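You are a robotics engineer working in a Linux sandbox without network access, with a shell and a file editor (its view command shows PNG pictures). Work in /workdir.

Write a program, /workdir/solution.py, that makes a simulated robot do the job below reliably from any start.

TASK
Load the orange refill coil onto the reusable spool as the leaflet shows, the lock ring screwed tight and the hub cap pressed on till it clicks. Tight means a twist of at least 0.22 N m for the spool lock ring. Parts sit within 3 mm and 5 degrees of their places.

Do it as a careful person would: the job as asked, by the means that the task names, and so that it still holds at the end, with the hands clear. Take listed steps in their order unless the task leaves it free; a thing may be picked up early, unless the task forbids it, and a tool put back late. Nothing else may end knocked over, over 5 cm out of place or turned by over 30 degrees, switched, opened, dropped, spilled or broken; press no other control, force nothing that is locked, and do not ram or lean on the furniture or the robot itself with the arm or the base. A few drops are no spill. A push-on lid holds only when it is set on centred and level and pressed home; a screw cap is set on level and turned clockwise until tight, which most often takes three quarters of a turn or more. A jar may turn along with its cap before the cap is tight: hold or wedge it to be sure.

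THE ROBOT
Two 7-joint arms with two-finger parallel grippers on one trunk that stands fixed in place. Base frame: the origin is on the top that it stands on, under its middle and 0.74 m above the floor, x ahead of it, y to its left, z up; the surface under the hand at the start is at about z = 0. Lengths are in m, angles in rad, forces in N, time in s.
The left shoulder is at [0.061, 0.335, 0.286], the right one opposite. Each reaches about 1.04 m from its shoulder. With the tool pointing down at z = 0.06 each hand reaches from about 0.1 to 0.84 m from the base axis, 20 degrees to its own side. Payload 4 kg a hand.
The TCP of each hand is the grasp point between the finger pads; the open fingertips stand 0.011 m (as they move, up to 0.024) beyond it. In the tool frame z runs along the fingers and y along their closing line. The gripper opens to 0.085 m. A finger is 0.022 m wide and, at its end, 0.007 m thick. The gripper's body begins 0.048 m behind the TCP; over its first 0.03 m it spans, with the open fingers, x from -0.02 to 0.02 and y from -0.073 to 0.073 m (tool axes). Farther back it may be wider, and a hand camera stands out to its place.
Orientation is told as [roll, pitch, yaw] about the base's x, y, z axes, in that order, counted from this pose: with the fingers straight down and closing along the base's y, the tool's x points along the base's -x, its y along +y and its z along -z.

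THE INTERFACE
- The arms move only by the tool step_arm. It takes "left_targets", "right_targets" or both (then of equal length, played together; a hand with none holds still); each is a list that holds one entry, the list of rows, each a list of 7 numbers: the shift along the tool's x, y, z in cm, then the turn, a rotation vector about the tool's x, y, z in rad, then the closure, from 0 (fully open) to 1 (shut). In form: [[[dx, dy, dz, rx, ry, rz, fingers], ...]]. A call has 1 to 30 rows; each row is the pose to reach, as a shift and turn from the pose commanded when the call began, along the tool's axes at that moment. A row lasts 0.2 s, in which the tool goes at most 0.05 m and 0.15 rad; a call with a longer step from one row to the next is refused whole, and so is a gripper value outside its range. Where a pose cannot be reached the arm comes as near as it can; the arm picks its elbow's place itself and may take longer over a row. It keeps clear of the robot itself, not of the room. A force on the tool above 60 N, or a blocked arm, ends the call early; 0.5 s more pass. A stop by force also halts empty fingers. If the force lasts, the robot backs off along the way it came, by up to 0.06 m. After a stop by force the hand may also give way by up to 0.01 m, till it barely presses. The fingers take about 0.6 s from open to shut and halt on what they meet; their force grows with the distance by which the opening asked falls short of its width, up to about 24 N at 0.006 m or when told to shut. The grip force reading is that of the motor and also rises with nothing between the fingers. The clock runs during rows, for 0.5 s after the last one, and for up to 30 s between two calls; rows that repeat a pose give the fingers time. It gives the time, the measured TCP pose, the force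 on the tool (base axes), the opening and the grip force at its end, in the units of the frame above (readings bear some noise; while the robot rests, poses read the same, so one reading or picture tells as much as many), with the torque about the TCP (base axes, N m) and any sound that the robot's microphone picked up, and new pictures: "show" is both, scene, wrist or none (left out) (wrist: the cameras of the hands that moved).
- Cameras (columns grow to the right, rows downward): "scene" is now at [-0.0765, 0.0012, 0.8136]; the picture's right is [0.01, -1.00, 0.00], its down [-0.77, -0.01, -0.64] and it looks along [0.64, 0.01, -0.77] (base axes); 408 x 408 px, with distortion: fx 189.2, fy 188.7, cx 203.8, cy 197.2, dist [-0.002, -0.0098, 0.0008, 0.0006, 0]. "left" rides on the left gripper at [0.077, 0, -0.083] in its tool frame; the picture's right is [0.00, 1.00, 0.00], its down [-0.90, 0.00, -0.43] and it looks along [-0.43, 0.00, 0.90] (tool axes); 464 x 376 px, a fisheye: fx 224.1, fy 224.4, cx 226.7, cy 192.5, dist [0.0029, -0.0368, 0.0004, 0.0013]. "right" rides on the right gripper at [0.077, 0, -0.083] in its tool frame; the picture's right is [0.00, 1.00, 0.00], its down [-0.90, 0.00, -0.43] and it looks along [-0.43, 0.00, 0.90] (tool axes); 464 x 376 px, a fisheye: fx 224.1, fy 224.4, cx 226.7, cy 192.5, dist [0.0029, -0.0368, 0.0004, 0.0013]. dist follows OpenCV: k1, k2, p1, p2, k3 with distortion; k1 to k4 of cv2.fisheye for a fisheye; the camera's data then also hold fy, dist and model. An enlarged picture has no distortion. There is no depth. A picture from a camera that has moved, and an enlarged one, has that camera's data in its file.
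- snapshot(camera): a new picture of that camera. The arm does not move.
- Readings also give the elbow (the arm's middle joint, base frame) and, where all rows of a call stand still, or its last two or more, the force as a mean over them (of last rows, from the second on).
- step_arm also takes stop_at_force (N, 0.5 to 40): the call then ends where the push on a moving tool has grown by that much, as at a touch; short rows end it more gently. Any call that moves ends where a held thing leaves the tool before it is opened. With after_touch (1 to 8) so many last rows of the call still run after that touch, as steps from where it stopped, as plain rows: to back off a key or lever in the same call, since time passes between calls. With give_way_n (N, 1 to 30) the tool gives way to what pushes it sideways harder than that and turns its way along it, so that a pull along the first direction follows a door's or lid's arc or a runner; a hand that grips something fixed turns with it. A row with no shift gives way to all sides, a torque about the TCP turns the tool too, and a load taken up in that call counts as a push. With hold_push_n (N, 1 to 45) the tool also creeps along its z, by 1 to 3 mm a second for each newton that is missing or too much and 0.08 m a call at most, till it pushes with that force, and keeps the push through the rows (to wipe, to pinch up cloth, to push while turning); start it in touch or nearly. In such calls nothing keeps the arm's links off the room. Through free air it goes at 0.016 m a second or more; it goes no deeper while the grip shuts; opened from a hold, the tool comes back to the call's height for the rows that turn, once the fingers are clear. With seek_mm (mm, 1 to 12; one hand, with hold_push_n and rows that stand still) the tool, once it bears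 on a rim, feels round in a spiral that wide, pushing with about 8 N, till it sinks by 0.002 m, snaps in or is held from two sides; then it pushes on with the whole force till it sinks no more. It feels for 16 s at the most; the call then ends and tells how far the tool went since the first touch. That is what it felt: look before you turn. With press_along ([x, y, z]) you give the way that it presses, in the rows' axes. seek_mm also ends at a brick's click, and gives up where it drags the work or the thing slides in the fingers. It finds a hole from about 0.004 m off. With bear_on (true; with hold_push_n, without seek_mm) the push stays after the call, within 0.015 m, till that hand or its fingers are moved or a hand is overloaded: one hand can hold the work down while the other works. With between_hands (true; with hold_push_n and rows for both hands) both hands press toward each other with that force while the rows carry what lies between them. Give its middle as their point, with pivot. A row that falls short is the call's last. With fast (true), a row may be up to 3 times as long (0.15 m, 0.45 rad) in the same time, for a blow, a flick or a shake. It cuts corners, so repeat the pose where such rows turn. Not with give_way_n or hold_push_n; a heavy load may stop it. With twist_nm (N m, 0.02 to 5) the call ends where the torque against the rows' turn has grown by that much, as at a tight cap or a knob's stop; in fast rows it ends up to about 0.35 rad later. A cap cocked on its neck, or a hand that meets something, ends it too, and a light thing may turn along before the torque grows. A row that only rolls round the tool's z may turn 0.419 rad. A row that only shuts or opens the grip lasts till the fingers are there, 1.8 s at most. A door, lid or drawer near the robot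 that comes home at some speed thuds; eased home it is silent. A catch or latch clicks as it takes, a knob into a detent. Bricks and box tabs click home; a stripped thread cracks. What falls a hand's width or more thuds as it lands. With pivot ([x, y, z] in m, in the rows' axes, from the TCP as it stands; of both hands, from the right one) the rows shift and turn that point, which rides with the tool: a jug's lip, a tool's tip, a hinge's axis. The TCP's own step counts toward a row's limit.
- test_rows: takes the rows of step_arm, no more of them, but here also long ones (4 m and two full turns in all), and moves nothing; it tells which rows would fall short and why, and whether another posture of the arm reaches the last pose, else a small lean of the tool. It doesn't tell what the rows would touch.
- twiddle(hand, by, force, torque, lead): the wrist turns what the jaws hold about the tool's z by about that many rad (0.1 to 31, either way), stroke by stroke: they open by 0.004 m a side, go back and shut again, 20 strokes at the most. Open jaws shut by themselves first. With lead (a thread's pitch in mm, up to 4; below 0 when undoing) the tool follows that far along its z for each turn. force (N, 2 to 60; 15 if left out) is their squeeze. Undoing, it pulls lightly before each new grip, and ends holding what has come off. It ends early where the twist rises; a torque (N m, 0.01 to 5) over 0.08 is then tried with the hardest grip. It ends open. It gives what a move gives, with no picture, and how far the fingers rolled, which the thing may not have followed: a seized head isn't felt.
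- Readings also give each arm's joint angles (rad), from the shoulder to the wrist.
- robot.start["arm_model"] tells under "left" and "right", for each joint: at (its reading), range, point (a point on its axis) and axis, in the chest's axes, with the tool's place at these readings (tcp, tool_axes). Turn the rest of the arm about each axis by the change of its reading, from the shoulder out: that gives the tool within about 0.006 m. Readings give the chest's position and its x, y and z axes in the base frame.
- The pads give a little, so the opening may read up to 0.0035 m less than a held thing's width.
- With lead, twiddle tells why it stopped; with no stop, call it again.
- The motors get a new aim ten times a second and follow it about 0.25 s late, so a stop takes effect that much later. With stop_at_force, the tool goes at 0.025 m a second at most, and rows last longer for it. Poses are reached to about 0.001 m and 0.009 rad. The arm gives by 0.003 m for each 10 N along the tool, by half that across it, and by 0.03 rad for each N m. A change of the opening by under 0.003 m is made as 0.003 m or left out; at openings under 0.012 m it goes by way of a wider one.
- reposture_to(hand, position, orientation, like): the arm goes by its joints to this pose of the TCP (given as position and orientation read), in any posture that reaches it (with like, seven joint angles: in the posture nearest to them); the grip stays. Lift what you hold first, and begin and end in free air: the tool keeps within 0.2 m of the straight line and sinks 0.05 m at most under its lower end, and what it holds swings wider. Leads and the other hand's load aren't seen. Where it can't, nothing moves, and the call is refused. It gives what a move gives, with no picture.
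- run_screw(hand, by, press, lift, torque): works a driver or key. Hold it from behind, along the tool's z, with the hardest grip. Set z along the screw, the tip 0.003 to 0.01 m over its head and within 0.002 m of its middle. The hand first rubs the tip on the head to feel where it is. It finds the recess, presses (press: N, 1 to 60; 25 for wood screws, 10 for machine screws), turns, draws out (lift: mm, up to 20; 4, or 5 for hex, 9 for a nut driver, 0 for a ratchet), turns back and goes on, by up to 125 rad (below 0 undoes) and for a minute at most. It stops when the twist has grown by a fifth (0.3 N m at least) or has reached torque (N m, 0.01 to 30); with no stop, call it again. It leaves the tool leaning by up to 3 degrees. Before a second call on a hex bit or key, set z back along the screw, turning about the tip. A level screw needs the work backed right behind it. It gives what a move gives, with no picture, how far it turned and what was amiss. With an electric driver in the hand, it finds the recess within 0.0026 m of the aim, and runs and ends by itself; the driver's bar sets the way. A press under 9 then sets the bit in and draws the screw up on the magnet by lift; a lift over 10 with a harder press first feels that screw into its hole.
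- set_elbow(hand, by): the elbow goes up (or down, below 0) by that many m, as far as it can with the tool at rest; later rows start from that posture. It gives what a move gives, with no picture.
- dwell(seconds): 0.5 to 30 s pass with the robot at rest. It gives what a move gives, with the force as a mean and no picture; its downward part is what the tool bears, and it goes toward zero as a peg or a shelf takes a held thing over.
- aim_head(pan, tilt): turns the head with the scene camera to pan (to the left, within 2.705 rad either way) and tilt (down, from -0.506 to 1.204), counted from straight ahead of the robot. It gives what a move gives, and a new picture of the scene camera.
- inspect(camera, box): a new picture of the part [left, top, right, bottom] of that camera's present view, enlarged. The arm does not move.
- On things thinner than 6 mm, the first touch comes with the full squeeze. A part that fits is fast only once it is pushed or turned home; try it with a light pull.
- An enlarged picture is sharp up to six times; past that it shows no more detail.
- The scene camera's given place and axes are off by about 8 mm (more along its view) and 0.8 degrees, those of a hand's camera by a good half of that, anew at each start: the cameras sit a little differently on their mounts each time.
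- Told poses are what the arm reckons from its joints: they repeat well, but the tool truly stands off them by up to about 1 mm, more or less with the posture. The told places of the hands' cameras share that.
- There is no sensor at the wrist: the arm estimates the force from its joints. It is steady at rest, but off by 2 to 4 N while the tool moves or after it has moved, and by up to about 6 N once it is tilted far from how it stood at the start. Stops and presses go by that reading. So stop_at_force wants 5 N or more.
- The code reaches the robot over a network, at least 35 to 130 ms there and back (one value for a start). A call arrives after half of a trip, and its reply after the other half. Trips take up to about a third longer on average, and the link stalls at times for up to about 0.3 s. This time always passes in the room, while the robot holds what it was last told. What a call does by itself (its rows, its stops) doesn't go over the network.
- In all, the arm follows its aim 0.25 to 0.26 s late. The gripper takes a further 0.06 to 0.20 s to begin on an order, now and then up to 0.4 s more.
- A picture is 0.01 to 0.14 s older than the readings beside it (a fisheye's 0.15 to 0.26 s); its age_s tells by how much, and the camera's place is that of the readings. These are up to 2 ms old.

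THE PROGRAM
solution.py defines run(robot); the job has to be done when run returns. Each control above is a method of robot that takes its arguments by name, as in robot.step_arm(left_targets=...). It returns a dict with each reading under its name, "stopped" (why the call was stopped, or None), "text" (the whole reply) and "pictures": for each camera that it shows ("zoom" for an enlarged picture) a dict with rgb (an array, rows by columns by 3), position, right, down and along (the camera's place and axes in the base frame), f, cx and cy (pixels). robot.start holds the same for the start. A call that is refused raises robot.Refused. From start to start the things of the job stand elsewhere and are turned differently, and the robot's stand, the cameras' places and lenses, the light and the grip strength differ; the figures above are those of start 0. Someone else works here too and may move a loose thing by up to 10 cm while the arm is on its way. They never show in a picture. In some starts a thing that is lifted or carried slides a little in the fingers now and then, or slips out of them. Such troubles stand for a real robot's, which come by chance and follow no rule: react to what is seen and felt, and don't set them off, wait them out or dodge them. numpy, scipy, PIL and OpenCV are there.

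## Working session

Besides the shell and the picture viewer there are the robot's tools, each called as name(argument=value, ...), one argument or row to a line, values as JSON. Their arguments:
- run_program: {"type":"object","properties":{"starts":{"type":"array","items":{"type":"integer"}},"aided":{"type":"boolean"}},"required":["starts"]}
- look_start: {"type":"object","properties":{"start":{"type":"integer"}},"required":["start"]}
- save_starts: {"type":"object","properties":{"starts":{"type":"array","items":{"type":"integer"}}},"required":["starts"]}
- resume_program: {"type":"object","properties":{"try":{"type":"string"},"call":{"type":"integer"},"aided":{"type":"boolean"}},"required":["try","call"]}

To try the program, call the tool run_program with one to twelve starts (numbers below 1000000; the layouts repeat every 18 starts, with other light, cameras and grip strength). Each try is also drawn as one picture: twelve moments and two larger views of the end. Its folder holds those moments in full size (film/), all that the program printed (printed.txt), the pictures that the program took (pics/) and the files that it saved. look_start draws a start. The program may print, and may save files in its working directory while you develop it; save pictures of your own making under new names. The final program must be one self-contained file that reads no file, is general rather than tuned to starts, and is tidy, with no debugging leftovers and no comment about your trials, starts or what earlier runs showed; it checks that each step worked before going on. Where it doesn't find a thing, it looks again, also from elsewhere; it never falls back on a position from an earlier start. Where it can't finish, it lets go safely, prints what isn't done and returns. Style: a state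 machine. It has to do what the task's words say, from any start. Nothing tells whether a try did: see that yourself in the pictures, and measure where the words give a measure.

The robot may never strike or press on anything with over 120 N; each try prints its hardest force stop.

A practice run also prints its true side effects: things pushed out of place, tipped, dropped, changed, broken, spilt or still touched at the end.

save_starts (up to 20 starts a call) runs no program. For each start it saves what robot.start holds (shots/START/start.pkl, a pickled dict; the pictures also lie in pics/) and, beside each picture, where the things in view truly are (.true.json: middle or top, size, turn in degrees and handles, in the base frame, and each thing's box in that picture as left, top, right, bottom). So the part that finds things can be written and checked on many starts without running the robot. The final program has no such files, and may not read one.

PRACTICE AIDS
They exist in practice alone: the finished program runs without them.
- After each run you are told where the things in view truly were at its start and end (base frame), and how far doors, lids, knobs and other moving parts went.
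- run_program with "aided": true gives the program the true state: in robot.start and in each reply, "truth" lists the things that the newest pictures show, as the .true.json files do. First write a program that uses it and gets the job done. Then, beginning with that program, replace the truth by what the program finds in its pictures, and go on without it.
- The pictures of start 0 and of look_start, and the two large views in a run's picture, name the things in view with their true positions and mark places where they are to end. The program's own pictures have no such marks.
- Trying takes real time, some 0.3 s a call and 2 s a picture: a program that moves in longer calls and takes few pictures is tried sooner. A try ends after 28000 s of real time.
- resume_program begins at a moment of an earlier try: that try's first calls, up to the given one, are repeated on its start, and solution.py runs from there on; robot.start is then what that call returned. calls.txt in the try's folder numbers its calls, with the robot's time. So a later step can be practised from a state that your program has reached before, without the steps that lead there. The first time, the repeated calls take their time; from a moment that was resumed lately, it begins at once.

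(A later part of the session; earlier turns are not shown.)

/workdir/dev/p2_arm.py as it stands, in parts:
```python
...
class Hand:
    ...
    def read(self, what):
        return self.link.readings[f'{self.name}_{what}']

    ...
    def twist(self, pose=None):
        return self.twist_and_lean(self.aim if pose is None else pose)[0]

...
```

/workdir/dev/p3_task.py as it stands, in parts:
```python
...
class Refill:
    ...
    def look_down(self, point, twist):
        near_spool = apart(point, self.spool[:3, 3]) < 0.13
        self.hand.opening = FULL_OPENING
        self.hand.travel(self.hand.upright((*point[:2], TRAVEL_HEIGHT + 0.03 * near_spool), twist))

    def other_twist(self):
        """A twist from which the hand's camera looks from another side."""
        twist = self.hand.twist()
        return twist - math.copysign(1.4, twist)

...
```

```bash
cd /workdir/dev; cat p2_arm.py
```

```text
# ---------------------------------------------------------------- the arms

FULL_OPENING = 0.085
POINTING_DOWN = np.diag([-1.0, 1.0, -1.0])
WRIST_MIDDLE = 2.5      # yaw of the left hand with its last joint mid-range; the right one is its mirror image
WRIST_SPAN = 2.2        # how far either way from there the hand is asked to turn
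TRAVEL_HEIGHT = 0.17
ROWS_PER_CALL = 21


class Setback(Exception):
    """A step did not go as it should."""


class Link:
    """Calls the robot and keeps its latest readings and the text of its latest reply."""

    def __init__(self, robot):
        self.robot = robot
        self.readings = robot.start
        self.text = ''

    def call(self, control, **arguments):
        try:
            reply = getattr(self.robot, control)(**arguments)
        except self.robot.Refused as refusal:
            raise Setback(f'{control} was refused: {refusal}') from refusal
        if 'left_position' in reply:
            self.readings = reply
        self.text = reply['text'].lower()
        return reply

    def enlarge(self, camera, lens, pixels):
        """An enlarged picture of the square round some pixels."""
        height, width = lens['rgb'].shape[:2]
        half = np.clip(np.ptp(pixels, axis=0).max() / 2, 20, height / 2 - 1)
        middle = np.clip((pixels.min(0) + pixels.max(0)) / 2, half, (width - half, height - half))
        box = [int(v) for v in np.r_[middle - half, middle + half]]
        return self.call('inspect', camera=camera, box=box)['pictures']['zoom']


class Hand:
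    """One arm with its gripper and camera."""

    def __init__(self, link, name):
        self.link, self.name = link, name
        self.side = 1 if name == 'left' else -1
        self.lens = link.readings['pictures'][name]
        self.mount = inverse(self.pose) @ View(self.lens).camera
        self.aim = self.pose                # the pose last commanded
        self.opening = FULL_OPENING         # the opening last commanded
        self.held_width = None              # of what the fingers hold

    def read(self, what):
        return self.link.readings[f'{self.name}_{what}']

    @property
    def pose(self):
        axes = Rotation.from_euler('xyz', self.read('orientation')).as_matrix() @ POINTING_DOWN
        return frame(self.read('position'), axes)

    @property
    def width(self):
        return self.read('grip_width')

    @property
    def lag(self):
        """How far the hand stands above its aim, as it does when it bears on something."""
        return self.pose[2, 3] - self.aim[2, 3]

    def upright(self, position, twist=0.0):
        """A pose with the fingers straight down; twist is counted from the middle of the wrist's range."""
        return frame(position, turn((self.side * WRIST_MIDDLE + twist) * Z) @ POINTING_DOWN)

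    def twist_and_lean(self, pose):
        lean = swing(-Z, pose[:3, 2])
        level = turn(-lean) @ pose[:3, :3] @ POINTING_DOWN
        return wrap(math.atan2(level[1, 0], level[0, 0]) - self.side * WRIST_MIDDLE), lean

    def twist(self, pose=None):
        return self.twist_and_lean(self.aim if pose is None else pose)[0]

    def path(self, goals, step):
        """Poses on the straight ways through goals. The wrist turns through the middle of its range, not past its ends."""
        poses = []
        for start, goal in zip([self.aim, *goals], goals):
            (twist0, lean0), (twist1, lean1) = self.twist_and_lean(start), self.twist_and_lean(goal)
            shift = goal[:3, 3] - start[:3, 3]
            turning = abs(twist1 - twist0) + np.linalg.norm(lean1 - lean0)
            count = math.ceil(max(np.linalg.norm(shift) / step, turning / 0.14) - 1e-6)
            poses += [frame(start[:3, 3] + s * shift, turn(lean0 + s * (lean1 - lean0))
                            @ self.upright((0, 0, 0), twist0 + s * (twist1 - twist0))[:3, :3])
                      for s in np.linspace(0, 1, count + 1)[1:]]
        return poses + [goals[-1]]

    def targets(self, poses):
        closure = float(np.clip(1 - self.opening / FULL_OPENING, 0, 1))
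        steps = [inverse(self.aim) @ pose for pose in poses]
        return {f'{self.name}_targets': [[[*map(float, 100 * step[:3, 3]), *map(float, turn_vector(step[:3, :3])), closure]
                                          for step in steps]]}

    def play(self, poses, **options):
        """Sends the hand through poses. Tells whether it got to the last one without a stop."""
        for first in range(0, len(poses), ROWS_PER_CALL):
            stretch = poses[first:first + ROWS_PER_CALL]
            reply = self.link.call('step_arm', **self.targets(stretch), **options)
            stopped = reply['stopped'] or f'{self.name} hand out of reach' in self.link.text
            self.aim = self.pose if stopped else stretch[-1]
            if self.held_width and self.width < self.held_width - 0.005:
                self.held_width = None
                raise Setback('it slipped out of the fingers')
            if stopped:
                return False
        return True

    def glide(self, *goals, step=0.035, **options):
        return self.play(self.path(goals, step), **options)

    def go(self, *goals, step=0.035, within=0.004):
        """Moves through free air to the last goal, and corrects what it misses it by."""
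        if not self.glide(*goals, step=step):
            raise Setback(f'the {self.name} hand did not get where it was sent')
        for _ in range(2):
            miss = inverse(goals[-1]) @ self.pose
            if np.linalg.norm(miss[:3, 3]) + 0.04 * np.linalg.norm(turn_vector(miss[:3, :3])) < within:
                break
            self.aim = self.pose
            self.glide(goals[-1])

    def way_to(self, goal, height=TRAVEL_HEIGHT):
        """Up, across and down to goal."""
        return [raised(pose, max(0, height - pose[2, 3])) for pose in (self.aim, goal)] + [goal]

    def travel(self, goal, **options):
        self.go(*self.way_to(goal), **options)

    def reaches(self, goals):
        poses = self.path(goals, 0.05)
        self.link.call('test_rows', **self.targets(poses[::-1][::len(poses) // 20 + 1][::-1]))
        return 'every row is in reach' in self.link.text

    def set_opening(self, opening):
        self.opening = min(opening, FULL_OPENING)
        self.play([self.aim] * 2)

    def grasp(self, width):
        self.set_opening(0.0)
        if abs(self.width - width) > 0.004:
            raise Setback('the fingers did not close on it as they should')
        self.held_width = self.width

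    def let_go(self, room=0.012):
        """Stops bearing down, and opens by room."""
        self.glide(raised(self.aim, max(0, self.lag)), step=0.01)
        self.held_width = None
        self.set_opening(self.width + room)

    def withdraw(self):
        """Draws the fingers back along their length, and rises."""
        back = self.aim @ frame(-0.03 * Z)
        self.go(back, raised(back, max(0, TRAVEL_HEIGHT - back[2, 3])), step=0.02)

    def park(self):
        place = np.array([0.42, self.side * 0.44, 0.30])
        self.opening = FULL_OPENING
        if np.linalg.norm(self.aim[:3, 3] - place) > 0.01:
            self.go(*self.way_to(self.upright(place, np.clip(self.twist(), -1.2, 1.2)), 0.2), step=0.045)

    def wide_view(self):
        return View(self.link.call('snapshot', camera=self.name)['pictures'][self.name], self)

    def close_view(self, points):
        """An enlarged picture that takes in the given points."""
        pixels = lens_image(self.lens, apply(inverse(self.pose @ self.mount), points))
        return View(self.link.enlarge(self.name, self.lens, pixels), self)


def raised(pose, height):
    return frame(height * Z) @ pose


def hand_points(opening):
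    """Points on the outside of the fingers, the gripper's body, the camera and the wrist, in the tool's frame."""
    tip = finger_reach(opening)
    finger = [(0, 0), (0.008, 0), (0.010, 0.010), (0.020, 0.022), (0.027, 0.036), (0.033, 0.048)]
    points = [(x, side * (opening / 2 + out), tip - back)
              for x in (-0.011, 0, 0.011) for side in (-1, 1) for out, back in finger]
    points += [(x, y, -0.048) for x in (-0.02, 0.02) for y in np.linspace(-0.073, 0.073, 9)]
    points += [(x, y, -0.068) for x in (0.055, 0.08, 0.105) for y in (-0.025, 0, 0.025)]
    return np.concatenate([points] + [circle(0.048, z, ROUND[::15]) for z in np.arange(-0.11, -0.34, -0.04)])
```

```bash
cd /workdir/dev; cat p3_task.py
```

```text
# ---------------------------------------------------------------- the job

TRIES = 7               # setbacks borne for one part
PITCH = 0.0025          # of the lock ring's thread
TWIST = 0.35            # N m to which the lock ring is tightened; it has to be 0.22 at least
HARDEST_PRESS = 52      # N
SWEEP = [np.array((x, y, 0)) for y in (0.2, 0.45, -0.2, -0.45) for x in (0.48, 0.68)]


class Refill:
    """The job as a state machine: each state is a method that returns the next one, or raises Setback."""

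    def __init__(self, robot):
        self.link = Link(robot)
        self.left, self.right = Hand(self.link, 'left'), Hand(self.link, 'right')
        self.hand = self.right
        self.scene_lens = None
        self.scene_error = np.zeros(3)
        self.spool = self.board = None      # poses
        self.todo = list(STEPS)
        self.setbacks = 0                   # with the present part
        self.spots = []                     # where it is still to be looked for
        self.clutter = []                   # (part, pose) of what lies about
        self.place = self.views = None      # its pose, and the pictures that gave it
        self.grip = None                    # its pose in the hand
        self.seat = None                    # its pose on the spool
        self.fast = False                   # whether it was felt to be tight, or heard to click

    def run(self):
        state = self.find_spool
        while state:
            try:
                state = state()
            except Setback as setback:
                self.setbacks += 1
                print(f'{self.part.name if self.todo else "at the end"}: {setback}')
                state = self.recover if self.setbacks < TRIES + 3 and self.todo else self.report

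    @property
    def part(self):
        return self.todo[0]

    def stack(self, with_body=True):
        """The spool with the parts that are fitted so far."""
        solids = [(radius, bottom + part.seat, top + part.seat)
                  for part in STEPS if part not in self.todo for radius, bottom, top in part.solids]
        return Stack(self.spool, solids + list(BODY.solids if with_body else ()))

    # ------------------------------------------------------------ looking

    def overview(self):
        """Two pictures of the table from the head, with the arms out of the way."""
        for hand in (self.hand, self.left, self.right):
            hand.park()
        if self.scene_lens is None:
            self.scene_lens = self.link.call('aim_head', pan=0.0, tilt=0.85)['pictures']['scene']
        (x0, y0), (x1, y1) = WORK_AREA
        views = []
        for ys in ((y0, 0.12), (-0.12, y1)):
            pixels = View(self.scene_lens).project(np.array([(x, y, 0) for x in (x0, x1) for y in ys]))
            view = View(self.link.enlarge('scene', self.scene_lens, pixels))
            view.base = frame(-self.scene_error) @ view.base
            views.append(view)
        return views

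    def find_spool(self):
        """Finds the spool body, and with it how each hand's camera sits on its mount."""
        views = self.overview()
        wheels = [pose[:3, 3] for pose in ranked(found for view in views for found in find_wheels(view, WORK_AREA))]
        sweep = [np.array((0.52, y, BOARD_TOP)) for y in (0, 0.15, -0.15)]
        for spot in sorted(wheels[:3], key=lambda middle: abs(middle[1])) + sweep:
            self.hand = self.left
            body = self.calibrate(spot)
            if body is not None:
                break
        else:
            raise Setback('the spool body is not to be seen')
        self.left.park()
        self.hand = self.right
        body = self.calibrate(body[:3, 3])
        if body is None:
            raise Setback('the right hand does not see the spool body')
        seen = [middle for middle in wheels if apart(middle, body[:3, 3]) < 0.04]
        if seen:
            self.scene_error = self.scene_error + (seen[0] - body[:3, 3]) * (1, 1, 0)
        self.board = min((body, body @ spin(math.pi)), key=lambda board: self.brightness(views, apply(board, RAILS)))
        self.spool, self.setbacks = body, 0
        return self.find_part

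    def brightness(self, views, points):
        """Of the darkest strip near some points in pictures from the head."""
        view = max(views, key=lambda view: view.shows(points).sum())
        return min(sample(view.rgb, view.project(points + side * Y)).mean() for side in np.arange(-0.03, 0.03, 0.003))

    def calibrate(self, middle):
        """The pose of the spool body if it stands near middle, from pictures that the hand takes all round it."""
        hand, fits = self.hand, []
        for twist, aside in ((-1.6, 0), (0, 0), (1.6, 0), (0.8, 0.06)):
            over = hand.upright((*middle[:2], 0.15), hand.side * twist) @ frame(-aside * X)
            hand.go(over) if fits else hand.travel(over)
            wheels = [] if fits else ranked(find_wheels(hand.wide_view(), around(middle, 0.09)))
            middle = min((pose[:3, 3] for pose in wheels), key=lambda point: apart(point, middle), default=middle)
            view = hand.close_view(middle + circle(0.078, 0.02, ROUND))
            wheels = ranked(find_wheels(view, around(middle, 0.04)))
            if not wheels:
                return None
            heading = (fits[0].pose if fits else wheels[0])[:3, 0]
            found = fit(BODY, max((wheels[0] @ spin(a) for a in SPOKES - SPOKES[0]), key=lambda g: g[:3, 0] @ heading), [view])
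            if not found.good or not fits and best_fit(FLANGE, wheels[:1], [view]).quality > found.quality:
                return None
            fits.append(found)
            middle = found.pose[:3, 3]
        body, miss = calibrate(hand, fits, frame((*middle[:2], BOARD_TOP)) @ spin(math.atan2(heading[1], heading[0])))
        views = [found.matches[0].view for found in fits]
        return best_turn(BODY, body, views, np.radians([-60, 0, 60])) if miss < 0.0005 else None

    def sightings(self, views, part, area):
        """Rough poses of what may be a part, the likeliest first. The leaflet's drawings do not count."""
        if part is FLANGE:
            found = [item for view in views for item in find_wheels(view, area)]
        else:
            ring = [(RING.radius + 0.003, RING.seat - 0.003, RING.seat + RING.height + 0.003)]
            ignored = Stack(self.spool, ring if part is CAP and RING not in self.todo else [])
            found = [item for view in views for item in find_blobs(view, part, area, ignored)]
        poses = []
        for pose in ranked(found):
            if self.into_leaflet(pose[:3, 3]) < -0.01 and all(apart(pose[:3, 3], other[:3, 3]) > 0.03 for other in poses):
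                poses.append(pose)
        return poses

    def note_clutter(self, views, area):
        """Brings the list of loose parts up to date within an area."""
        def inside(pose):
            return np.all(pose[:2, 3] > area[0]) and np.all(pose[:2, 3] < area[1])
        self.clutter = [(part, pose) for part, pose in self.clutter if part in self.todo[1:] and not inside(pose)]
        self.clutter += [(part, pose) for part in self.todo[1:] for pose in self.sightings(views, part, area)[:2]
                         if apart(pose[:3, 3], self.spool[:3, 3]) > 0.05]

    def find_part(self):
        """Lists where to look for the next part: where the head sees it, on the spool, then all over the table."""
        views = self.overview()
        self.note_clutter(views, WORK_AREA)
        spots = [pose[:3, 3] for pose in self.sightings(views, self.part, WORK_AREA)[:3]]
        self.spots = spots + [self.spool[:3, 3]] + SWEEP
        return self.measure_part

    def look_down(self, point, twist):
        near_spool = apart(point, self.spool[:3, 3]) < 0.13
        self.hand.opening = FULL_OPENING
        self.hand.travel(self.hand.upright((*point[:2], TRAVEL_HEIGHT + 0.03 * near_spool), twist))

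    def other_twist(self):
        """A twist from which the hand's camera looks from another side."""
        twist = self.hand.twist()
        return twist - math.copysign(1.4, twist)

    def guesses_near(self, view, point):
        """Rough poses of the part near a point."""
        poses = self.sightings([view], self.part, around(point, 0.13))
        poses.sort(key=lambda pose: apart(pose[:3, 3], point))
        if apart(point, self.spool[:3, 3]) > 0.16:
            return poses[:1]
        if self.part is FLANGE:
            return ranked(find_leaning_wheels(view, point))[:8] + poses[:1]
        return poses[:1]

    def measure_part(self):
        """Looks at the next spot from two sides, and fits the part to the pictures."""
        if not self.spots:
            raise Setback('it is not to be seen')
        part, spot = self.part, self.spots.pop(0)
        hand = self.left if spot[1] > self.spool[1, 3] + 0.02 else self.right
        if hand is not self.hand:
            self.hand.park()
            self.hand = hand
        views, guesses = [], []
        while len(views) < 2:
            self.look_down(spot, self.other_twist() if views else np.clip(hand.twist(), -1.2, 1.2))
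            wide = hand.wide_view()
            guesses.append(self.guesses_near(wide, spot))
            if not guesses[-1]:
                return self.measure_part
            self.note_clutter([wide], around(spot, 0.15))
            views.append(hand.close_view(part.middle(guesses[-1][0]) + 1.5 * (surface(part.solids) - Z * part.height / 2)))
            spot = guesses[-1][0][:3, 3]
        if part is FLANGE:
            guesses = guesses[0] + guesses[1]
        else:
            middle = crossing([view.eye for view in views], [part.middle(poses[0]) for poses in guesses])
            guesses = [part.centred(middle, axes) for axes in leanings(0.52, math.pi / 2)]
        found = best_fit(part, guesses, views, self.stack())
        if not found.good:
            return self.measure_part
        self.place, self.views = found.pose, views
        return self.check if self.on_its_way_home(found.pose) else self.pick

    def on_its_way_home(self, pose):
        """Whether the part is on the spool so that it need not be taken off again."""
        off = inverse(self.nearest_seat(pose)) @ pose
        most = {RING: 0.010, CAPSULE: 0.03, CAP: 0.007}.get(self.part, 0.0025)
        return np.hypot(*off[:2, 3]) < 0.003 and tilt(off) < 0.087 and -0.004 < off[2, 3] < most

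    def seats(self):
        count = self.part.order or 36
        return [self.spool @ frame(self.part.seat * Z) @ spin(2 * math.pi * k / count) for k in range(count)]

    def nearest_seat(self, pose):
        return max(self.seats(), key=lambda seat: seat[:3, 0] @ pose[:3, 0])

    def survey(self):
        """Looks at the spool from two sides, and finds where it stands now."""
        views = []
        for twist in (np.clip(self.hand.twist(), -1.6, 1.6), self.other_twist()):
            self.look_down(self.spool[:3, 3], twist)
            views.append(self.hand.close_view(apply(self.spool, surface([(0.072, 0, 0.07)]))))
        hider = self.stack(with_body=False)
        hider.solids += [(r, bottom + self.part.seat, top + self.part.seat) for r, bottom, top in self.part.solids]
        level = frame((*self.spool[:2, 3], BOARD_TOP), turn(swing(self.spool[:3, 2], Z)) @ self.spool[:3, :3])
        found = fit(BODY, level, views, FINE, STANDING, hider)
        if found.quality < 0.8:
            found = max(found, fit(BODY, self.spool, views, hider=hider), key=lambda item: item.quality)
        if found.good:
            self.spool = found.pose
        return views

    # ------------------------------------------------------------ keeping clear

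    def into_leaflet(self, points):
        """How far points reach into the room of the leaflet's stand, which leans back from the board's near edge."""
        x, y, z = np.moveaxis(points, -1, 0)
        return np.minimum(np.minimum(self.board[0, 3] - 0.16 - 0.2 * z - x, 0.3 - np.abs(y)), 0.28 - z)

    def obstacles(self, middle, reach):
        """Points on the spool, the rails and the other loose parts within reach of middle."""
        points = [apply(self.spool, surface(self.stack().solids)), apply(self.board, RAILS)]
        points += [apply(pose, surface(part.solids)) for part, pose in self.clutter
                   if apart(pose[:3, 3], self.part.middle(self.place)) > 0.025]
        points = np.concatenate(points)
        return points[apart(points, middle) < reach]

    def ground(self, points):
        on_board = np.all(np.abs(apply(inverse(self.board), points)[..., :2]) < np.add(BOARD_HALF, 0.002), -1)
        return BOARD_TOP * on_board

    def crowding(self, points, obstacles):
        """A cost that grows as points come near the obstacles, the board, the table or the leaflet."""
        low = points[points[:, 2] < obstacles[:, 2].max(initial=0) + 0.02]
        gaps = low[:, None] - obstacles
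        room = math.sqrt(np.min(gaps[..., 0] ** 2 + gaps[..., 1] ** 2 + np.maximum(gaps[..., 2], 0) ** 2, initial=1))
        above = np.min(points[:, 2] - self.ground(points))
        return (1000 * max(0, 0.004 - room) + 30 * max(0, 0.02 - room) + 1000 * max(0, 0.0015 - above)
                + 200 * max(0, self.into_leaflet(points).max() + 0.01))

    def strain(self, tool):
        """A cost for poses that the wrist takes badly."""
        twist, lean = self.hand.twist_and_lean(tool)
        return 0.05 * abs(twist - self.hand.twist()) + 20 * max(0, abs(twist) - WRIST_SPAN) + 1.5 * lean @ lean

    def best_reachable(self, options, what):
        """The cheapest of some (cost, tool pose, ...) that the arm can take."""
        options = sorted(options, key=lambda option: option[0])
        tried = []
        for option in options:
            tool = option[1]
            if all(np.linalg.norm(turn_vector(tool[:3, :3].T @ other[:3, :3])) > 0.2 for other in tried):
                if self.hand.reaches(self.hand.way_to(tool @ frame(-0.04 * Z)) + [tool]):
                    return option
                tried.append(tool)
            if len(tried) > 30:
                break
        raise Setback(f'the arm finds no way to {what}')

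    # ------------------------------------------------------------ taking and carrying

    def grips(self, pose):
        """Costs and tool poses, in the part's frame, of the ways to take it.

        A part is taken along its axis. One that leans far or lies on its side may be
        taken aslant; it is then stood upright and taken again.
        """
        part, reach = self.part, finger_reach(self.part.grip_width)
        level = math.atan2(pose[2, 1], pose[2, 0])
        for side in (-1, 1) if part.grip_offset else (0,):
            for angle in level + np.radians(np.arange(0, 360, 10)):
                on_slot = 3 * max(0, abs(math.sin(angle)) - 0.7) * (part is FLANGE)
                for share in (1, 0.7):
                    height = part.height - share * part.grip_depth + reach
                    yield on_slot + 2 * (1 - share), spin(angle) @ frame((0, side * part.grip_offset, height), POINTING_DOWN)
            if tilt(pose) > 0.25 and part in (RING, CAPSULE, CAP):
                for angle in (level, level + math.pi):
                    for slant in np.radians([a for a in range(-90, 91, 10) if a]):
                        for beyond in (0.008, 0.004):
                            pads = spin(angle) @ frame(Z * max(part.height / 2, part.height - 0.014), turn(slant * Y))
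                            yield 2 + 1.5 * slant ** 2 - 100 * beyond, pads @ frame((reach - beyond) * Z, POINTING_DOWN)

    def choose_grip(self):
        part = self.part
        obstacles = self.obstacles(self.place[:3, 3], 0.3)
        closed, opened = hand_points(part.grip_width), hand_points(part.grip_width + 0.010)
        outside = np.concatenate([closed, opened, opened - 0.02 * Z])
        options = []
        for pose in (self.place, part.turned_over(self.place))[:1 + part.ends_alike]:
            for cost, grip in self.grips(pose):
                tool = pose @ grip
                if tool[2, 2] < -0.45:
                    options.append((cost + self.strain(tool) + self.crowding(apply(tool, outside), obstacles), tool, pose))
        _, tool, self.place = self.best_reachable(options, 'take it')
        return inverse(self.place) @ tool

    def pick(self):
        """Comes close, looks once more, and takes the part."""
        part, hand = self.part, self.hand
        grip = self.choose_grip()
        hand.opening = part.grip_width + 0.012
        hand.travel(self.place @ grip @ frame(-0.04 * Z), within=0.0015)
        view = hand.close_view(part.middle(self.place) + 1.2 * (apply(self.place, surface(part.solids)) - part.middle(self.place)))
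        if not fit(part, self.place, [view], FINE[1:], hider=self.stack()).good:
            self.spots.insert(0, self.place[:3, 3])
            self.setbacks += 1
            if self.setbacks >= TRIES:
                raise Setback('it does not stay where it was seen')
            return self.measure_part
        self.place = fit(part, self.place, self.views + [view], FINE, hider=self.stack()).pose
        tool = self.place @ grip
        if not hand.glide(tool, step=0.01, stop_at_force=10) or hand.lag > 0.003:
            raise Setback('the fingers met something on their way to it')
        hand.grasp(part.grip_width)
        self.grip = inverse(hand.pose) @ self.place
        hand.go(raised(hand.aim, 0.02), step=0.01)
        return self.carry if angle_between(self.grip[:3, 2], -Z) < 0.15 else self.lay_down

    def measure_grip(self):
        """Finds how the part sits in the fingers now: it may have slid."""
        part, hand = self.part, self.hand
        guess = hand.pose @ self.grip
        middle = part.middle(guess)
        views = [hand.close_view(middle + (1 + 0.01 / part.radius) * (apply(guess, surface(part.solids)) - middle))]
        found = max((fit(part, guess, views, reaches) for reaches in (FINE, COARSE)), key=lambda item: item.quality)
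        if tilt(inverse(guess) @ found.pose) < 0.035:
            found = fit(part, frame(found.pose[:3, 3], guess[:3, :3]), views, FINE, UNTILTED)
        if not found.good:
            raise Setback('it has shifted in the fingers')
        self.grip = inverse(hand.pose) @ found.pose

    def carry_to(self, goal):
        """Takes the part to a tool pose, well clear of what lies under the way but no higher than that."""
        hand = self.hand
        points = np.concatenate([hand_points(hand.width), apply(self.grip, surface(self.part.solids))])
        start, lifts = hand.aim, []
        height = min(start[2, 3], goal[2, 3])
        poses = [raised(pose, height - pose[2, 3]) for pose in [start] + hand.path([goal], 0.02)]
        for pose in poses:
            swept = apply(pose, points)
            obstacles = self.obstacles(pose[:3, 3], 0.2)
            over = (obstacles[:, 2] - swept[:, None, 2])[apart(swept[:, None], obstacles) < 0.025]
            lifts.append(max(0, over.max(initial=-1) + 0.01, BOARD_TOP + 0.025 - swept[:, 2].min()))
        lifts[0], lifts[-1] = max(lifts[0], start[2, 3] - height), max(lifts[-1], goal[2, 3] - height)
        lifts = [max(lift - 0.012 * max(0, abs(k - i) - 1) for k, lift in enumerate(lifts)) for i in range(len(lifts))]
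        hand.go(*(raised(pose, lift) for pose, lift in zip(poses, lifts)), goal, step=0.025)

    def over_seat(self, height):
        return self.seat @ frame(height * Z) @ inverse(self.grip)

    def carry(self):
        """Brings the part over the hub, turned as it is to sit."""
        part, hand = self.part, self.hand
        wanted = np.clip(hand.twist(), 0 if part is RING else -1.2, 1.2)
        self.seat = min(self.seats(), key=lambda seat: abs(hand.twist(seat @ inverse(self.grip)) - wanted))
        clear = max(top for _, _, top in self.stack().solids) + 0.010 - part.seat
        self.carry_to(self.over_seat(clear))
        self.measure_grip()
        hand.go(self.over_seat(clear - 0.004), within=0.001)
        return {COIL: self.fit_coil, FLANGE: self.fit_flange, RING: self.fit_ring,
                CAPSULE: self.fit_capsule, CAP: self.fit_cap}[part]

    def lay_down(self):
        """Stands the held part upright on a free spot of the board."""
        part, hand = self.part, self.hand
        now = (hand.pose @ self.grip)[:3, 3]
        obstacles = self.obstacles(now, 1.0)
        spots = apply(self.board, [(x, y, 0) for x in np.linspace(-1, 1, 5) * (BOARD_HALF[0] - part.radius - 0.02)
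                                   for y in np.linspace(-1, 1, 15) * (BOARD_HALF[1] - part.radius - 0.02)])
        spots = sorted((spot for spot in spots if hand.side * (spot[1] - self.board[1, 3]) > 0), key=lambda spot: apart(spot, now)
                       + 10 * max(0, part.radius + 0.06 - apart(obstacles, spot).min()))[:3]
        outside, options = hand_points(hand.width + 0.012), []
        for rank, spot in enumerate(spots):
            for angle in np.radians(np.arange(0, 360, 15)):
                tool = frame(spot) @ spin(angle) @ inverse(self.grip)
                points = apply(tool, outside)
                short = max(0, BOARD_TOP + 0.002 - points[:, 2].min())
                options.append((0.2 * rank + self.strain(tool) + self.crowding(points + short * Z, obstacles), raised(tool, short)))
        _, tool = self.best_reachable(options, 'put it down')
        self.carry_to(raised(tool, 0.02))
        hand.glide(tool, step=0.004, stop_at_force=10)
        self.spots = [(hand.pose @ self.grip)[:3, 3]]
        hand.let_go()
        hand.withdraw()
        return self.measure_part

    # ------------------------------------------------------------ fitting

    def lower(self, height, step=0.004):
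        """Lowers the part toward a height over its seat, and tells how far over the seat it has come to be."""
        self.hand.glide(self.over_seat(height), step=step, stop_at_force=12)
        return (inverse(self.seat) @ self.hand.pose @ self.grip)[2, 3]

    def work_in(self, height, tries):
        """Lowers the part to height. Where it stands on an edge, it is eased off that by small shifts and turns."""
        seat = self.seat
        for nudge in [np.eye(4)] + tries:
            self.seat = seat @ nudge
            if self.lower(height) < height + 0.0022:
                return
        raise Setback('it does not go on')

    def height_for_tips(self, tips):
        """How high over its seat the part is when the fingertips are at a height over the spool's underside."""
        ends = np.array([(x, 0, finger_reach(self.hand.width)) for x in (-0.011, 0.011)])
        return tips - self.part.seat - apply(inverse(self.grip), ends)[:, 2].min()

    def fit_coil(self):
        """The inner finger has no room beside the neck, so the coil is started on the drum and slides down the rest."""
        hand = self.hand
        self.work_in(max(0, self.height_for_tips(0.0705)), SHIFTS)
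        outward = -math.copysign(0.001, self.grip[1, 3]) * Y
        hand.held_width, hand.opening = None, hand.width + 0.0035
        hand.play([hand.aim @ frame(outward)] * 3)
        hand.withdraw()
        return self.check

    def fit_flange(self):
        self.work_in(0.026, SHIFTS)
        self.work_in(0.007, [spin(angle) for angle in (0.035, -0.035, 0.07, -0.07)])
        if self.lower(-0.002) > 0.0025:
            raise Setback('it does not go down on the keys')
        self.hand.let_go()
        self.hand.withdraw()
        return self.check

    def fit_ring(self):
        """Sets the ring level on the thread and starts it by a quarter turn."""
        hand = self.hand
        self.work_in(0.009, SHIFTS)
        self.lower(0.004)
        hand.play([self.seat @ frame((0.004 - PITCH * angle / (2 * math.pi)) * Z) @ spin(-angle) @ inverse(self.grip)
                   for angle in np.linspace(0, math.pi / 2, 15)])
        self.place = hand.pose @ self.grip
        hand.let_go()
        return self.tighten

    def tighten(self):
        """Runs the ring down its thread, then turns on with the hardest grip and feels the twist."""
        hand = self.hand
        gap = (inverse(self.spool) @ self.place)[2, 3] - RING.seat
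        height = RING.seat + gap + RING.height - RING.grip_depth + 0.001 + finger_reach(RING.grip_width)
        tool = self.spool @ frame(height * Z) @ inverse(frame((0, 0, 0), self.spool[:3, :3])) @ hand.upright((0, 0, 0), hand.twist())
        hand.opening = RING.grip_width + 0.012
        hand.go(tool, step=0.01, within=0.001) if apart(hand.aim[:3, 3], tool[:3, 3]) < 0.02 else hand.travel(tool, within=0.001)
        to_go = 2 * math.pi * (max(gap, 0) + 0.003) / PITCH
        while to_go > 0.5:
            reply = self.link.call('twiddle', hand=hand.name, by=min(to_go, 31), force=20, torque=TWIST, lead=1000 * PITCH)
            hand.aim = hand.pose
            to_go = 0 if reply['stopped'] else to_go - max(reply['fingers rolled'], 1)
        hand.play([hand.aim @ spin(angle) for angle in np.linspace(0, -hand.read('joint angles')[6], 12)[1:]])
        hand.set_opening(0.0)
        free, twists = hand.read('wrist_torque')[2], []
        while len(twists) < 5 or len(twists) < 20 and np.mean(twists[-4:]) < TWIST:
            hand.play([hand.aim @ spin(0.03), hand.aim @ spin(0.06)])
            twists.append(hand.read('wrist_torque')[2])
        self.fast = np.mean(twists[-4:]) > 0.27
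        hand.let_go()
        hand.withdraw()
        return self.check

    def fit_capsule(self):
        self.work_in(BODY.height - CAPSULE.seat - 0.005, SHIFTS)
        self.lower(max(0, self.height_for_tips(BODY.height + 0.0015)))
        self.hand.let_go(0.006)
        self.hand.withdraw()
        return self.check

    def fit_cap(self):
        self.work_in(0.005, SHIFTS)
        self.lower(-0.002, step=0.002)
        self.fast = 'click' in self.link.text
        self.hand.let_go()
        self.hand.withdraw()
        return self.press

    def press(self):
        """Presses on the middle of the part's top with shut fingers, harder and harder till it is home."""
        part, hand = self.part, self.hand
        top = apply(self.spool, Z * (part.seat + part.height + finger_reach(0)))
        hand.opening = 0.0
        hand.travel(hand.upright(top + Z * (0.035 if part is CAPSULE else 0.012), hand.twist()), within=0.001)
        start, resting = hand.aim, hand.read('force')[2]
        for depth in np.arange(0.004, -0.04, -0.004):
            moved = hand.glide(raised(start, top[2] + depth - start[2, 3]), step=0.002)
            self.fast |= 'click' in self.link.text
            push, gap = hand.read('force')[2] - resting, hand.pose[2, 3] - top[2]
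            if not moved or push > HARDEST_PRESS - 6 or push > 10 and gap < 0.0015 and (self.fast or part is CAPSULE):
                break
        hand.go(start, step=0.01)
        return self.check

    def check(self):
        """Looks whether the part sits at its place."""
        part = self.part
        views = self.survey()
        seat = self.seats()[0] if self.seat is None else self.nearest_seat(self.seat)
        if part is CAP:     # it has the ring's colour, so only edges close to its seat can be told from the ring's
            found = max((fit(CAP, seat @ frame(z * Z), views, FINE[1:]) for z in (0, 0.003)), key=lambda item: item.quality)
        else:
            found = best_fit(part, [seat, seat @ frame(0.012 * Z)], views, self.stack())
        self.place = found.pose
        if not found.good or not self.on_its_way_home(found.pose):
            raise Setback('it does not sit on the spool')
        gap = (inverse(seat) @ found.pose)[2, 3]
        if gap > 0.0025 or part in (RING, CAP) and not self.fast:
            self.setbacks += 1
            if self.setbacks >= TRIES:
                raise Setback('it does not go home')
            return self.tighten if part is RING else self.press
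        self.todo.pop(0)
        self.setbacks, self.seat, self.fast = 0, None, False
        return self.find_part if self.todo else self.finish

    # ------------------------------------------------------------ setbacks and the end

    def recover(self):
        """Frees the hand, looks whether the spool has moved, and starts on the part again."""
        hand = self.hand
        if hand.held_width:
            hand.withdraw()
            self.lay_down()
        else:
            hand.set_opening(hand.width + 0.008)
            hand.withdraw()
        self.fast = False
        if self.setbacks >= TRIES:
            return self.finish
        if self.spool is None:
            return self.find_spool
        if apart(hand.aim[:3, 3], self.spool[:3, 3]) < 0.2:
            self.survey()
        return self.find_part

    def finish(self):
        for hand in (self.hand, self.left, self.right):
            hand.park()
        return self.report

    def report(self):
        print('not done: ' + ', '.join(part.name for part in self.todo) if self.todo else 'the spool is loaded')


SHIFTS = [frame(circle(0.002, 0, angle)) for angle in np.radians([0, 180, 90, 270])]


def run(robot):
    Refill(robot).run()
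```

```bash
cd /workdir/dev; cat hooks.py; cat build.sh; cat resume.py; cat lg.sh; cat devtools.py
```

```text
# ---- development hooks
import pickle, traceback, sys, copy, time, os
np.set_printoptions(precision=4, suppress=True, linewidth=200)
_SHOWN, _FITS, _JOB, _N, _STATES, _TRUTH = [], [], [], [0], {}, {}
def log(*a): print('#', *[round(float(x), 4) if isinstance(x, (float, np.floating)) else x for x in a])
def _true(name):
    t = [t for k, t in _TRUTH.items() if name in k]
    return 'TRUE %s yaw %s tilt %s' % (t[0]['centre'], t[0]['yaw'], t[0]['tilt']) if t else ''
def show(tag, part, f):
    log(tag, part.name, describe(f.pose), 'mid', part.middle(f.pose).round(4), 'q %.2f' % f.quality, f'[{len(_SHOWN)}]', _true(part.name))
    _SHOWN.append(overlay(part, f, -1, f'{tag} {len(_SHOWN)}'))
_call = Link.call
def _logged(self, control, **a):
    _N[0] += 1
    r = _call(self, control, **a)
    hs = [h for h in ('left', 'right') if h + '_targets' in a and control != 'test_rows' or a.get('hand') == h]
    if control == 'test_rows' and 'every' not in r['text']: print('  ', _N[0], 'test', r['text'][:110])
    for h in hs:
        extra = [l for l in r['text'].split('\n') if not l.startswith(('time_s', 'left_', 'right_', 'chest', 'head p', 'left joints', 'right joints'))]
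        opts = {k: v for k, v in a.items() if not k.endswith('targets') and k != 'hand'}
        print(f'  {_N[0]} {control[:5]} {h[0]} t={r["time_s"]}', r[h + '_position'], r[h + '_orientation'], 'F', r[h + '_force'], 'T', r[h + '_wrist_torque'], 'w', r[h + '_grip_width'], 'q3 %.1f q7 %.1f ez %.2f' % (r[h + '_joint angles'][2], r[h + '_joint angles'][6], r[h + '_elbow'][2]), opts or '', extra or '')
    for t in r.get('truth') or []: _TRUTH[t['name']] = t
    return r
Link.call = _logged
_vinit = View.__init__
def _view(self, picture, hand=None):
    _vinit(self, picture, hand)
    if _JOB:
        self.number = len(_FITS)
        _FITS.append(dict(call=_N[0], pic=picture, base=self.base, hand=hand and hand.name, mount=hand and hand.mount, width=hand and hand.width, truth=dict(_TRUTH), state=_JOB[0].now, part=_JOB[0].todo and _JOB[0].part.name, spool=_JOB[0].spool, grip=_JOB[0].grip))
View.__init__ = _view
_fit, _best, _DEPTH, _LAST = fit, best_fit, [0], []
def fit(part, *a, **k):
    f = _fit(part, *a, **k)
    if not _DEPTH[0]: _LAST.append((sys._getframe(1).f_code.co_name, part, f))
    return f
def best_fit(part, *a, **k):
    _DEPTH[0] += 1; t = time.process_time()
    try: f = _best(part, *a, **k)
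    finally: _DEPTH[0] -= 1
    if sys._getframe(1).f_code.co_name != 'calibrate': show('best %.1fs' % (time.process_time() - t), part, f)
    return f
def _after(name, pickf):
    old = getattr(Refill, name)
    def new(self, *a, **k):
        _LAST.clear()
        try: return old(self, *a, **k)
        finally:
            for item in pickf(list(_LAST)): show(name, item[1], item[2])
            _LAST.clear()
    new.__name__ = name
    setattr(Refill, name, new)
_after('measure_grip', lambda L: L[-1:] if len(L) > 2 else sorted(L, key=lambda i: i[2].quality)[-1:])
_after('survey', lambda L: L)
_after('pick', lambda L: L)
_after('check', lambda L: sorted(L, key=lambda i: i[2].quality)[-1:])
_reach = Refill.best_reachable
def _reach2(self, options, what):
    o = _reach(self, options, what); log(what, 'cost %.2f of best %.2f' % (o[0], min(x[0] for x in options)), 'twist, lean', self.hand.twist_and_lean(o[1])); return o
Refill.best_reachable = _reach2
def _state_of(job):
    d = {k: v for k, v in job.__dict__.items() if k not in ('link', 'left', 'right', 'hand', 'todo', 'clutter', 'views')}
    d['todo'] = [STEPS.index(p) for p in job.todo]; d['clutter'] = [(STEPS.index(p), T) for p, T in job.clutter]; d['hand'] = job.hand.name
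    d['views'] = job.views and [v.number for v in job.views]
    for h in (job.left, job.right): d[h.name] = {k: v for k, v in h.__dict__.items() if k not in ('link', 'lens')}
    return copy.deepcopy(d)
def _wrap_state(name):
    old = getattr(Refill, name)
    def new(self):
        self.now = name
        print(f'== {name} ({self.todo and self.part.name}) after call {_N[0]}')
        _STATES[_N[0]] = _state_of(self)
        return old(self)
    new.__name__ = name
    setattr(Refill, name, new)
for _name in 'find_spool find_part measure_part pick carry lay_down turn_over fit_coil fit_flange fit_ring tighten fit_capsule fit_cap press check recover finish'.split():
    if hasattr(Refill, _name): _wrap_state(_name)
def restore(robot, folder, call):
    d = pickle.load(open(f'/workdir/runs/{folder}/states.pkl', 'rb'))[call] if not isinstance(folder, bytes) else pickle.loads(folder)
    _N[0] = call + 3
    pics = {h: robot.snapshot(camera=h)['pictures'][h] for h in ('left', 'right')}
    r = robot.dwell(seconds=0.5)
    class R:
        start = {**r, 'pictures': pics}
        def __getattr__(s, k): return getattr(robot, k)
    job = Refill(R())
    for h in (job.left, job.right): h.__dict__.update(d.pop(h.name))
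    d['todo'] = [STEPS[i] for i in d['todo']]; d['clutter'] = [(STEPS[i], T) for i, T in d['clutter']]; d['hand'] = getattr(job, d['hand']); d['views'] = []
    job.__dict__.update(d)
    return job
def make_job(robot): return Refill(robot)
def run(robot):
    job = make_job(robot); job.now = getattr(job, 'now', ''); _JOB.append(job)
    try:
        job.run()
    except Exception:
        traceback.print_exc(file=sys.stdout)
    if _SHOWN: sheet(_SHOWN, 'fits.png', 8, 235)
    pickle.dump(_FITS, open('views.pkl', 'wb')); pickle.dump(_STATES, open('states.pkl', 'wb'))
    print('\n' * 1 + 'SUMMARY', job.todo and job.part.name, 'time', job.link.readings['time_s'])
#!/bin/bash
cd /workdir/dev
if [ "$1" = clean ]; then cat p1_vision.py p2_arm.py p3_task.py > ../solution.py
else cat p1_vision.py p2_arm.py p3_task.py devtools.py hooks.py $1 > ../solution.py; fi
python3 -m py_compile ../solution.py && rm -rf ../__pycache__
# usage: resume.py run call [state] [extra.py]  -> builds solution.py that goes on from that state
import sys,pickle,subprocess
run,call=sys.argv[1],int(sys.argv[2])
d=pickle.load(open(f'/workdir/runs/{run}/states.pkl','rb'))[call]
if d.get('scene_lens'): d['scene_lens']['rgb']=d['scene_lens']['rgb'].shape
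state=sys.argv[3] if len(sys.argv)>3 and sys.argv[3]!='-' else d['now']
extra=open(sys.argv[4]).read() if len(sys.argv)>4 else ''
open('/workdir/dev/x_resume.py','w').write(f'''
def make_job(robot):
    job = restore(robot, {pickle.dumps(d)!r}, {call})
    if job.scene_lens: job.scene_lens['rgb'] = np.zeros(job.scene_lens['rgb'], np.uint8)
    real = job.find_spool
    def first():
        job.find_spool = real
        return getattr(job, {state!r})
    job.find_spool = first
    return job
'''+extra)
subprocess.run(['/workdir/dev/build.sh','x_resume.py'])
print('resume',run,call,state)
#!/bin/bash
# compact log: lg.sh run from to
sed -E 's/ q3 .* ez [0-9.]+//; s/step_ //; s/; the commanded pose[^]]*//; s/\((left|right) hand\)//; s/the force on the tool changed by as much as was asked/FORCE/; s/stop_at_force/saf/' /workdir/runs/$1/printed.txt | awk -v a=${2:-0} -v b=${3:-99999} '$1 ~ /^[0-9]+$/ {n=$1} n>=a && n<=b' | cut -c1-230
from PIL import Image, ImageDraw
def overlay(part, f, k=0, text=''):
    m = f.matches[k]; view = m.view
    im = Image.fromarray(view.lens['rgb']).convert('RGB'); d = ImageDraw.Draw(im)
    eye = apply(inverse(f.pose), view.eye)
    for u in view.project(apply(f.pose, edges_seen(part, eye)[:, 0])): d.point(tuple(u), fill=(255, 0, 255))
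    for u, r in zip(m.pixels, m.misses(f.pose)):
        d.ellipse([u[0] - .7, u[1] - .7, u[0] + .7, u[1] + .7], fill=(0, 255, 0) if abs(r) < 0.00035 else (255, 0, 0))
    d.text((2, 12), f'{part.name} q={f.quality:.2f} {text}', fill=(255, 255, 0))
    return im
def describe(T):
    return '[%.4f %.4f %.4f] tilt %.2f (%.2f %.2f) yaw %.2f' % (*T[:3, 3], math.degrees(angle_between(T[:3, 2], Z)), *np.degrees(T[:2, 2]), math.degrees(math.atan2(T[1, 0], T[0, 0])))
def sheet(ims, out, cols=4, size=None):
    if size: ims = [im.resize((size, size * im.height // im.width), Image.LANCZOS) for im in ims]
    w = max(i.width for i in ims); h = max(i.height for i in ims)
    W = Image.new('RGB', (w * min(cols, len(ims)), h * ((len(ims) + cols - 1) // cols)))
    for k, im in enumerate(ims): W.paste(im, ((k % cols) * w, (k // cols) * h))
    W.save(out)
```

```bash
cd /workdir/dev; python3 - <<'E'
import re
s=open('p3_task.py').read()
s=s.replace("""        for twist in (np.clip(self.hand.twist(), -1.6, 1.6), self.other_twist()):
            self.look_down(self.spool[:3, 3], twist)
""","""        while len(views) < 2:
            self.look_down(self.spool[:3, 3], self.other_twist() if views else np.clip(self.hand.twist(), -1.6, 1.6))
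""")
open('p3_task.py','w').write(s)
E
./build.sh; nproc; free -g
```

```text
2
               total        used        free      shared  buff/cache   available
Mem:               3           0           3           0           0           3
Swap:              0           0           0
```

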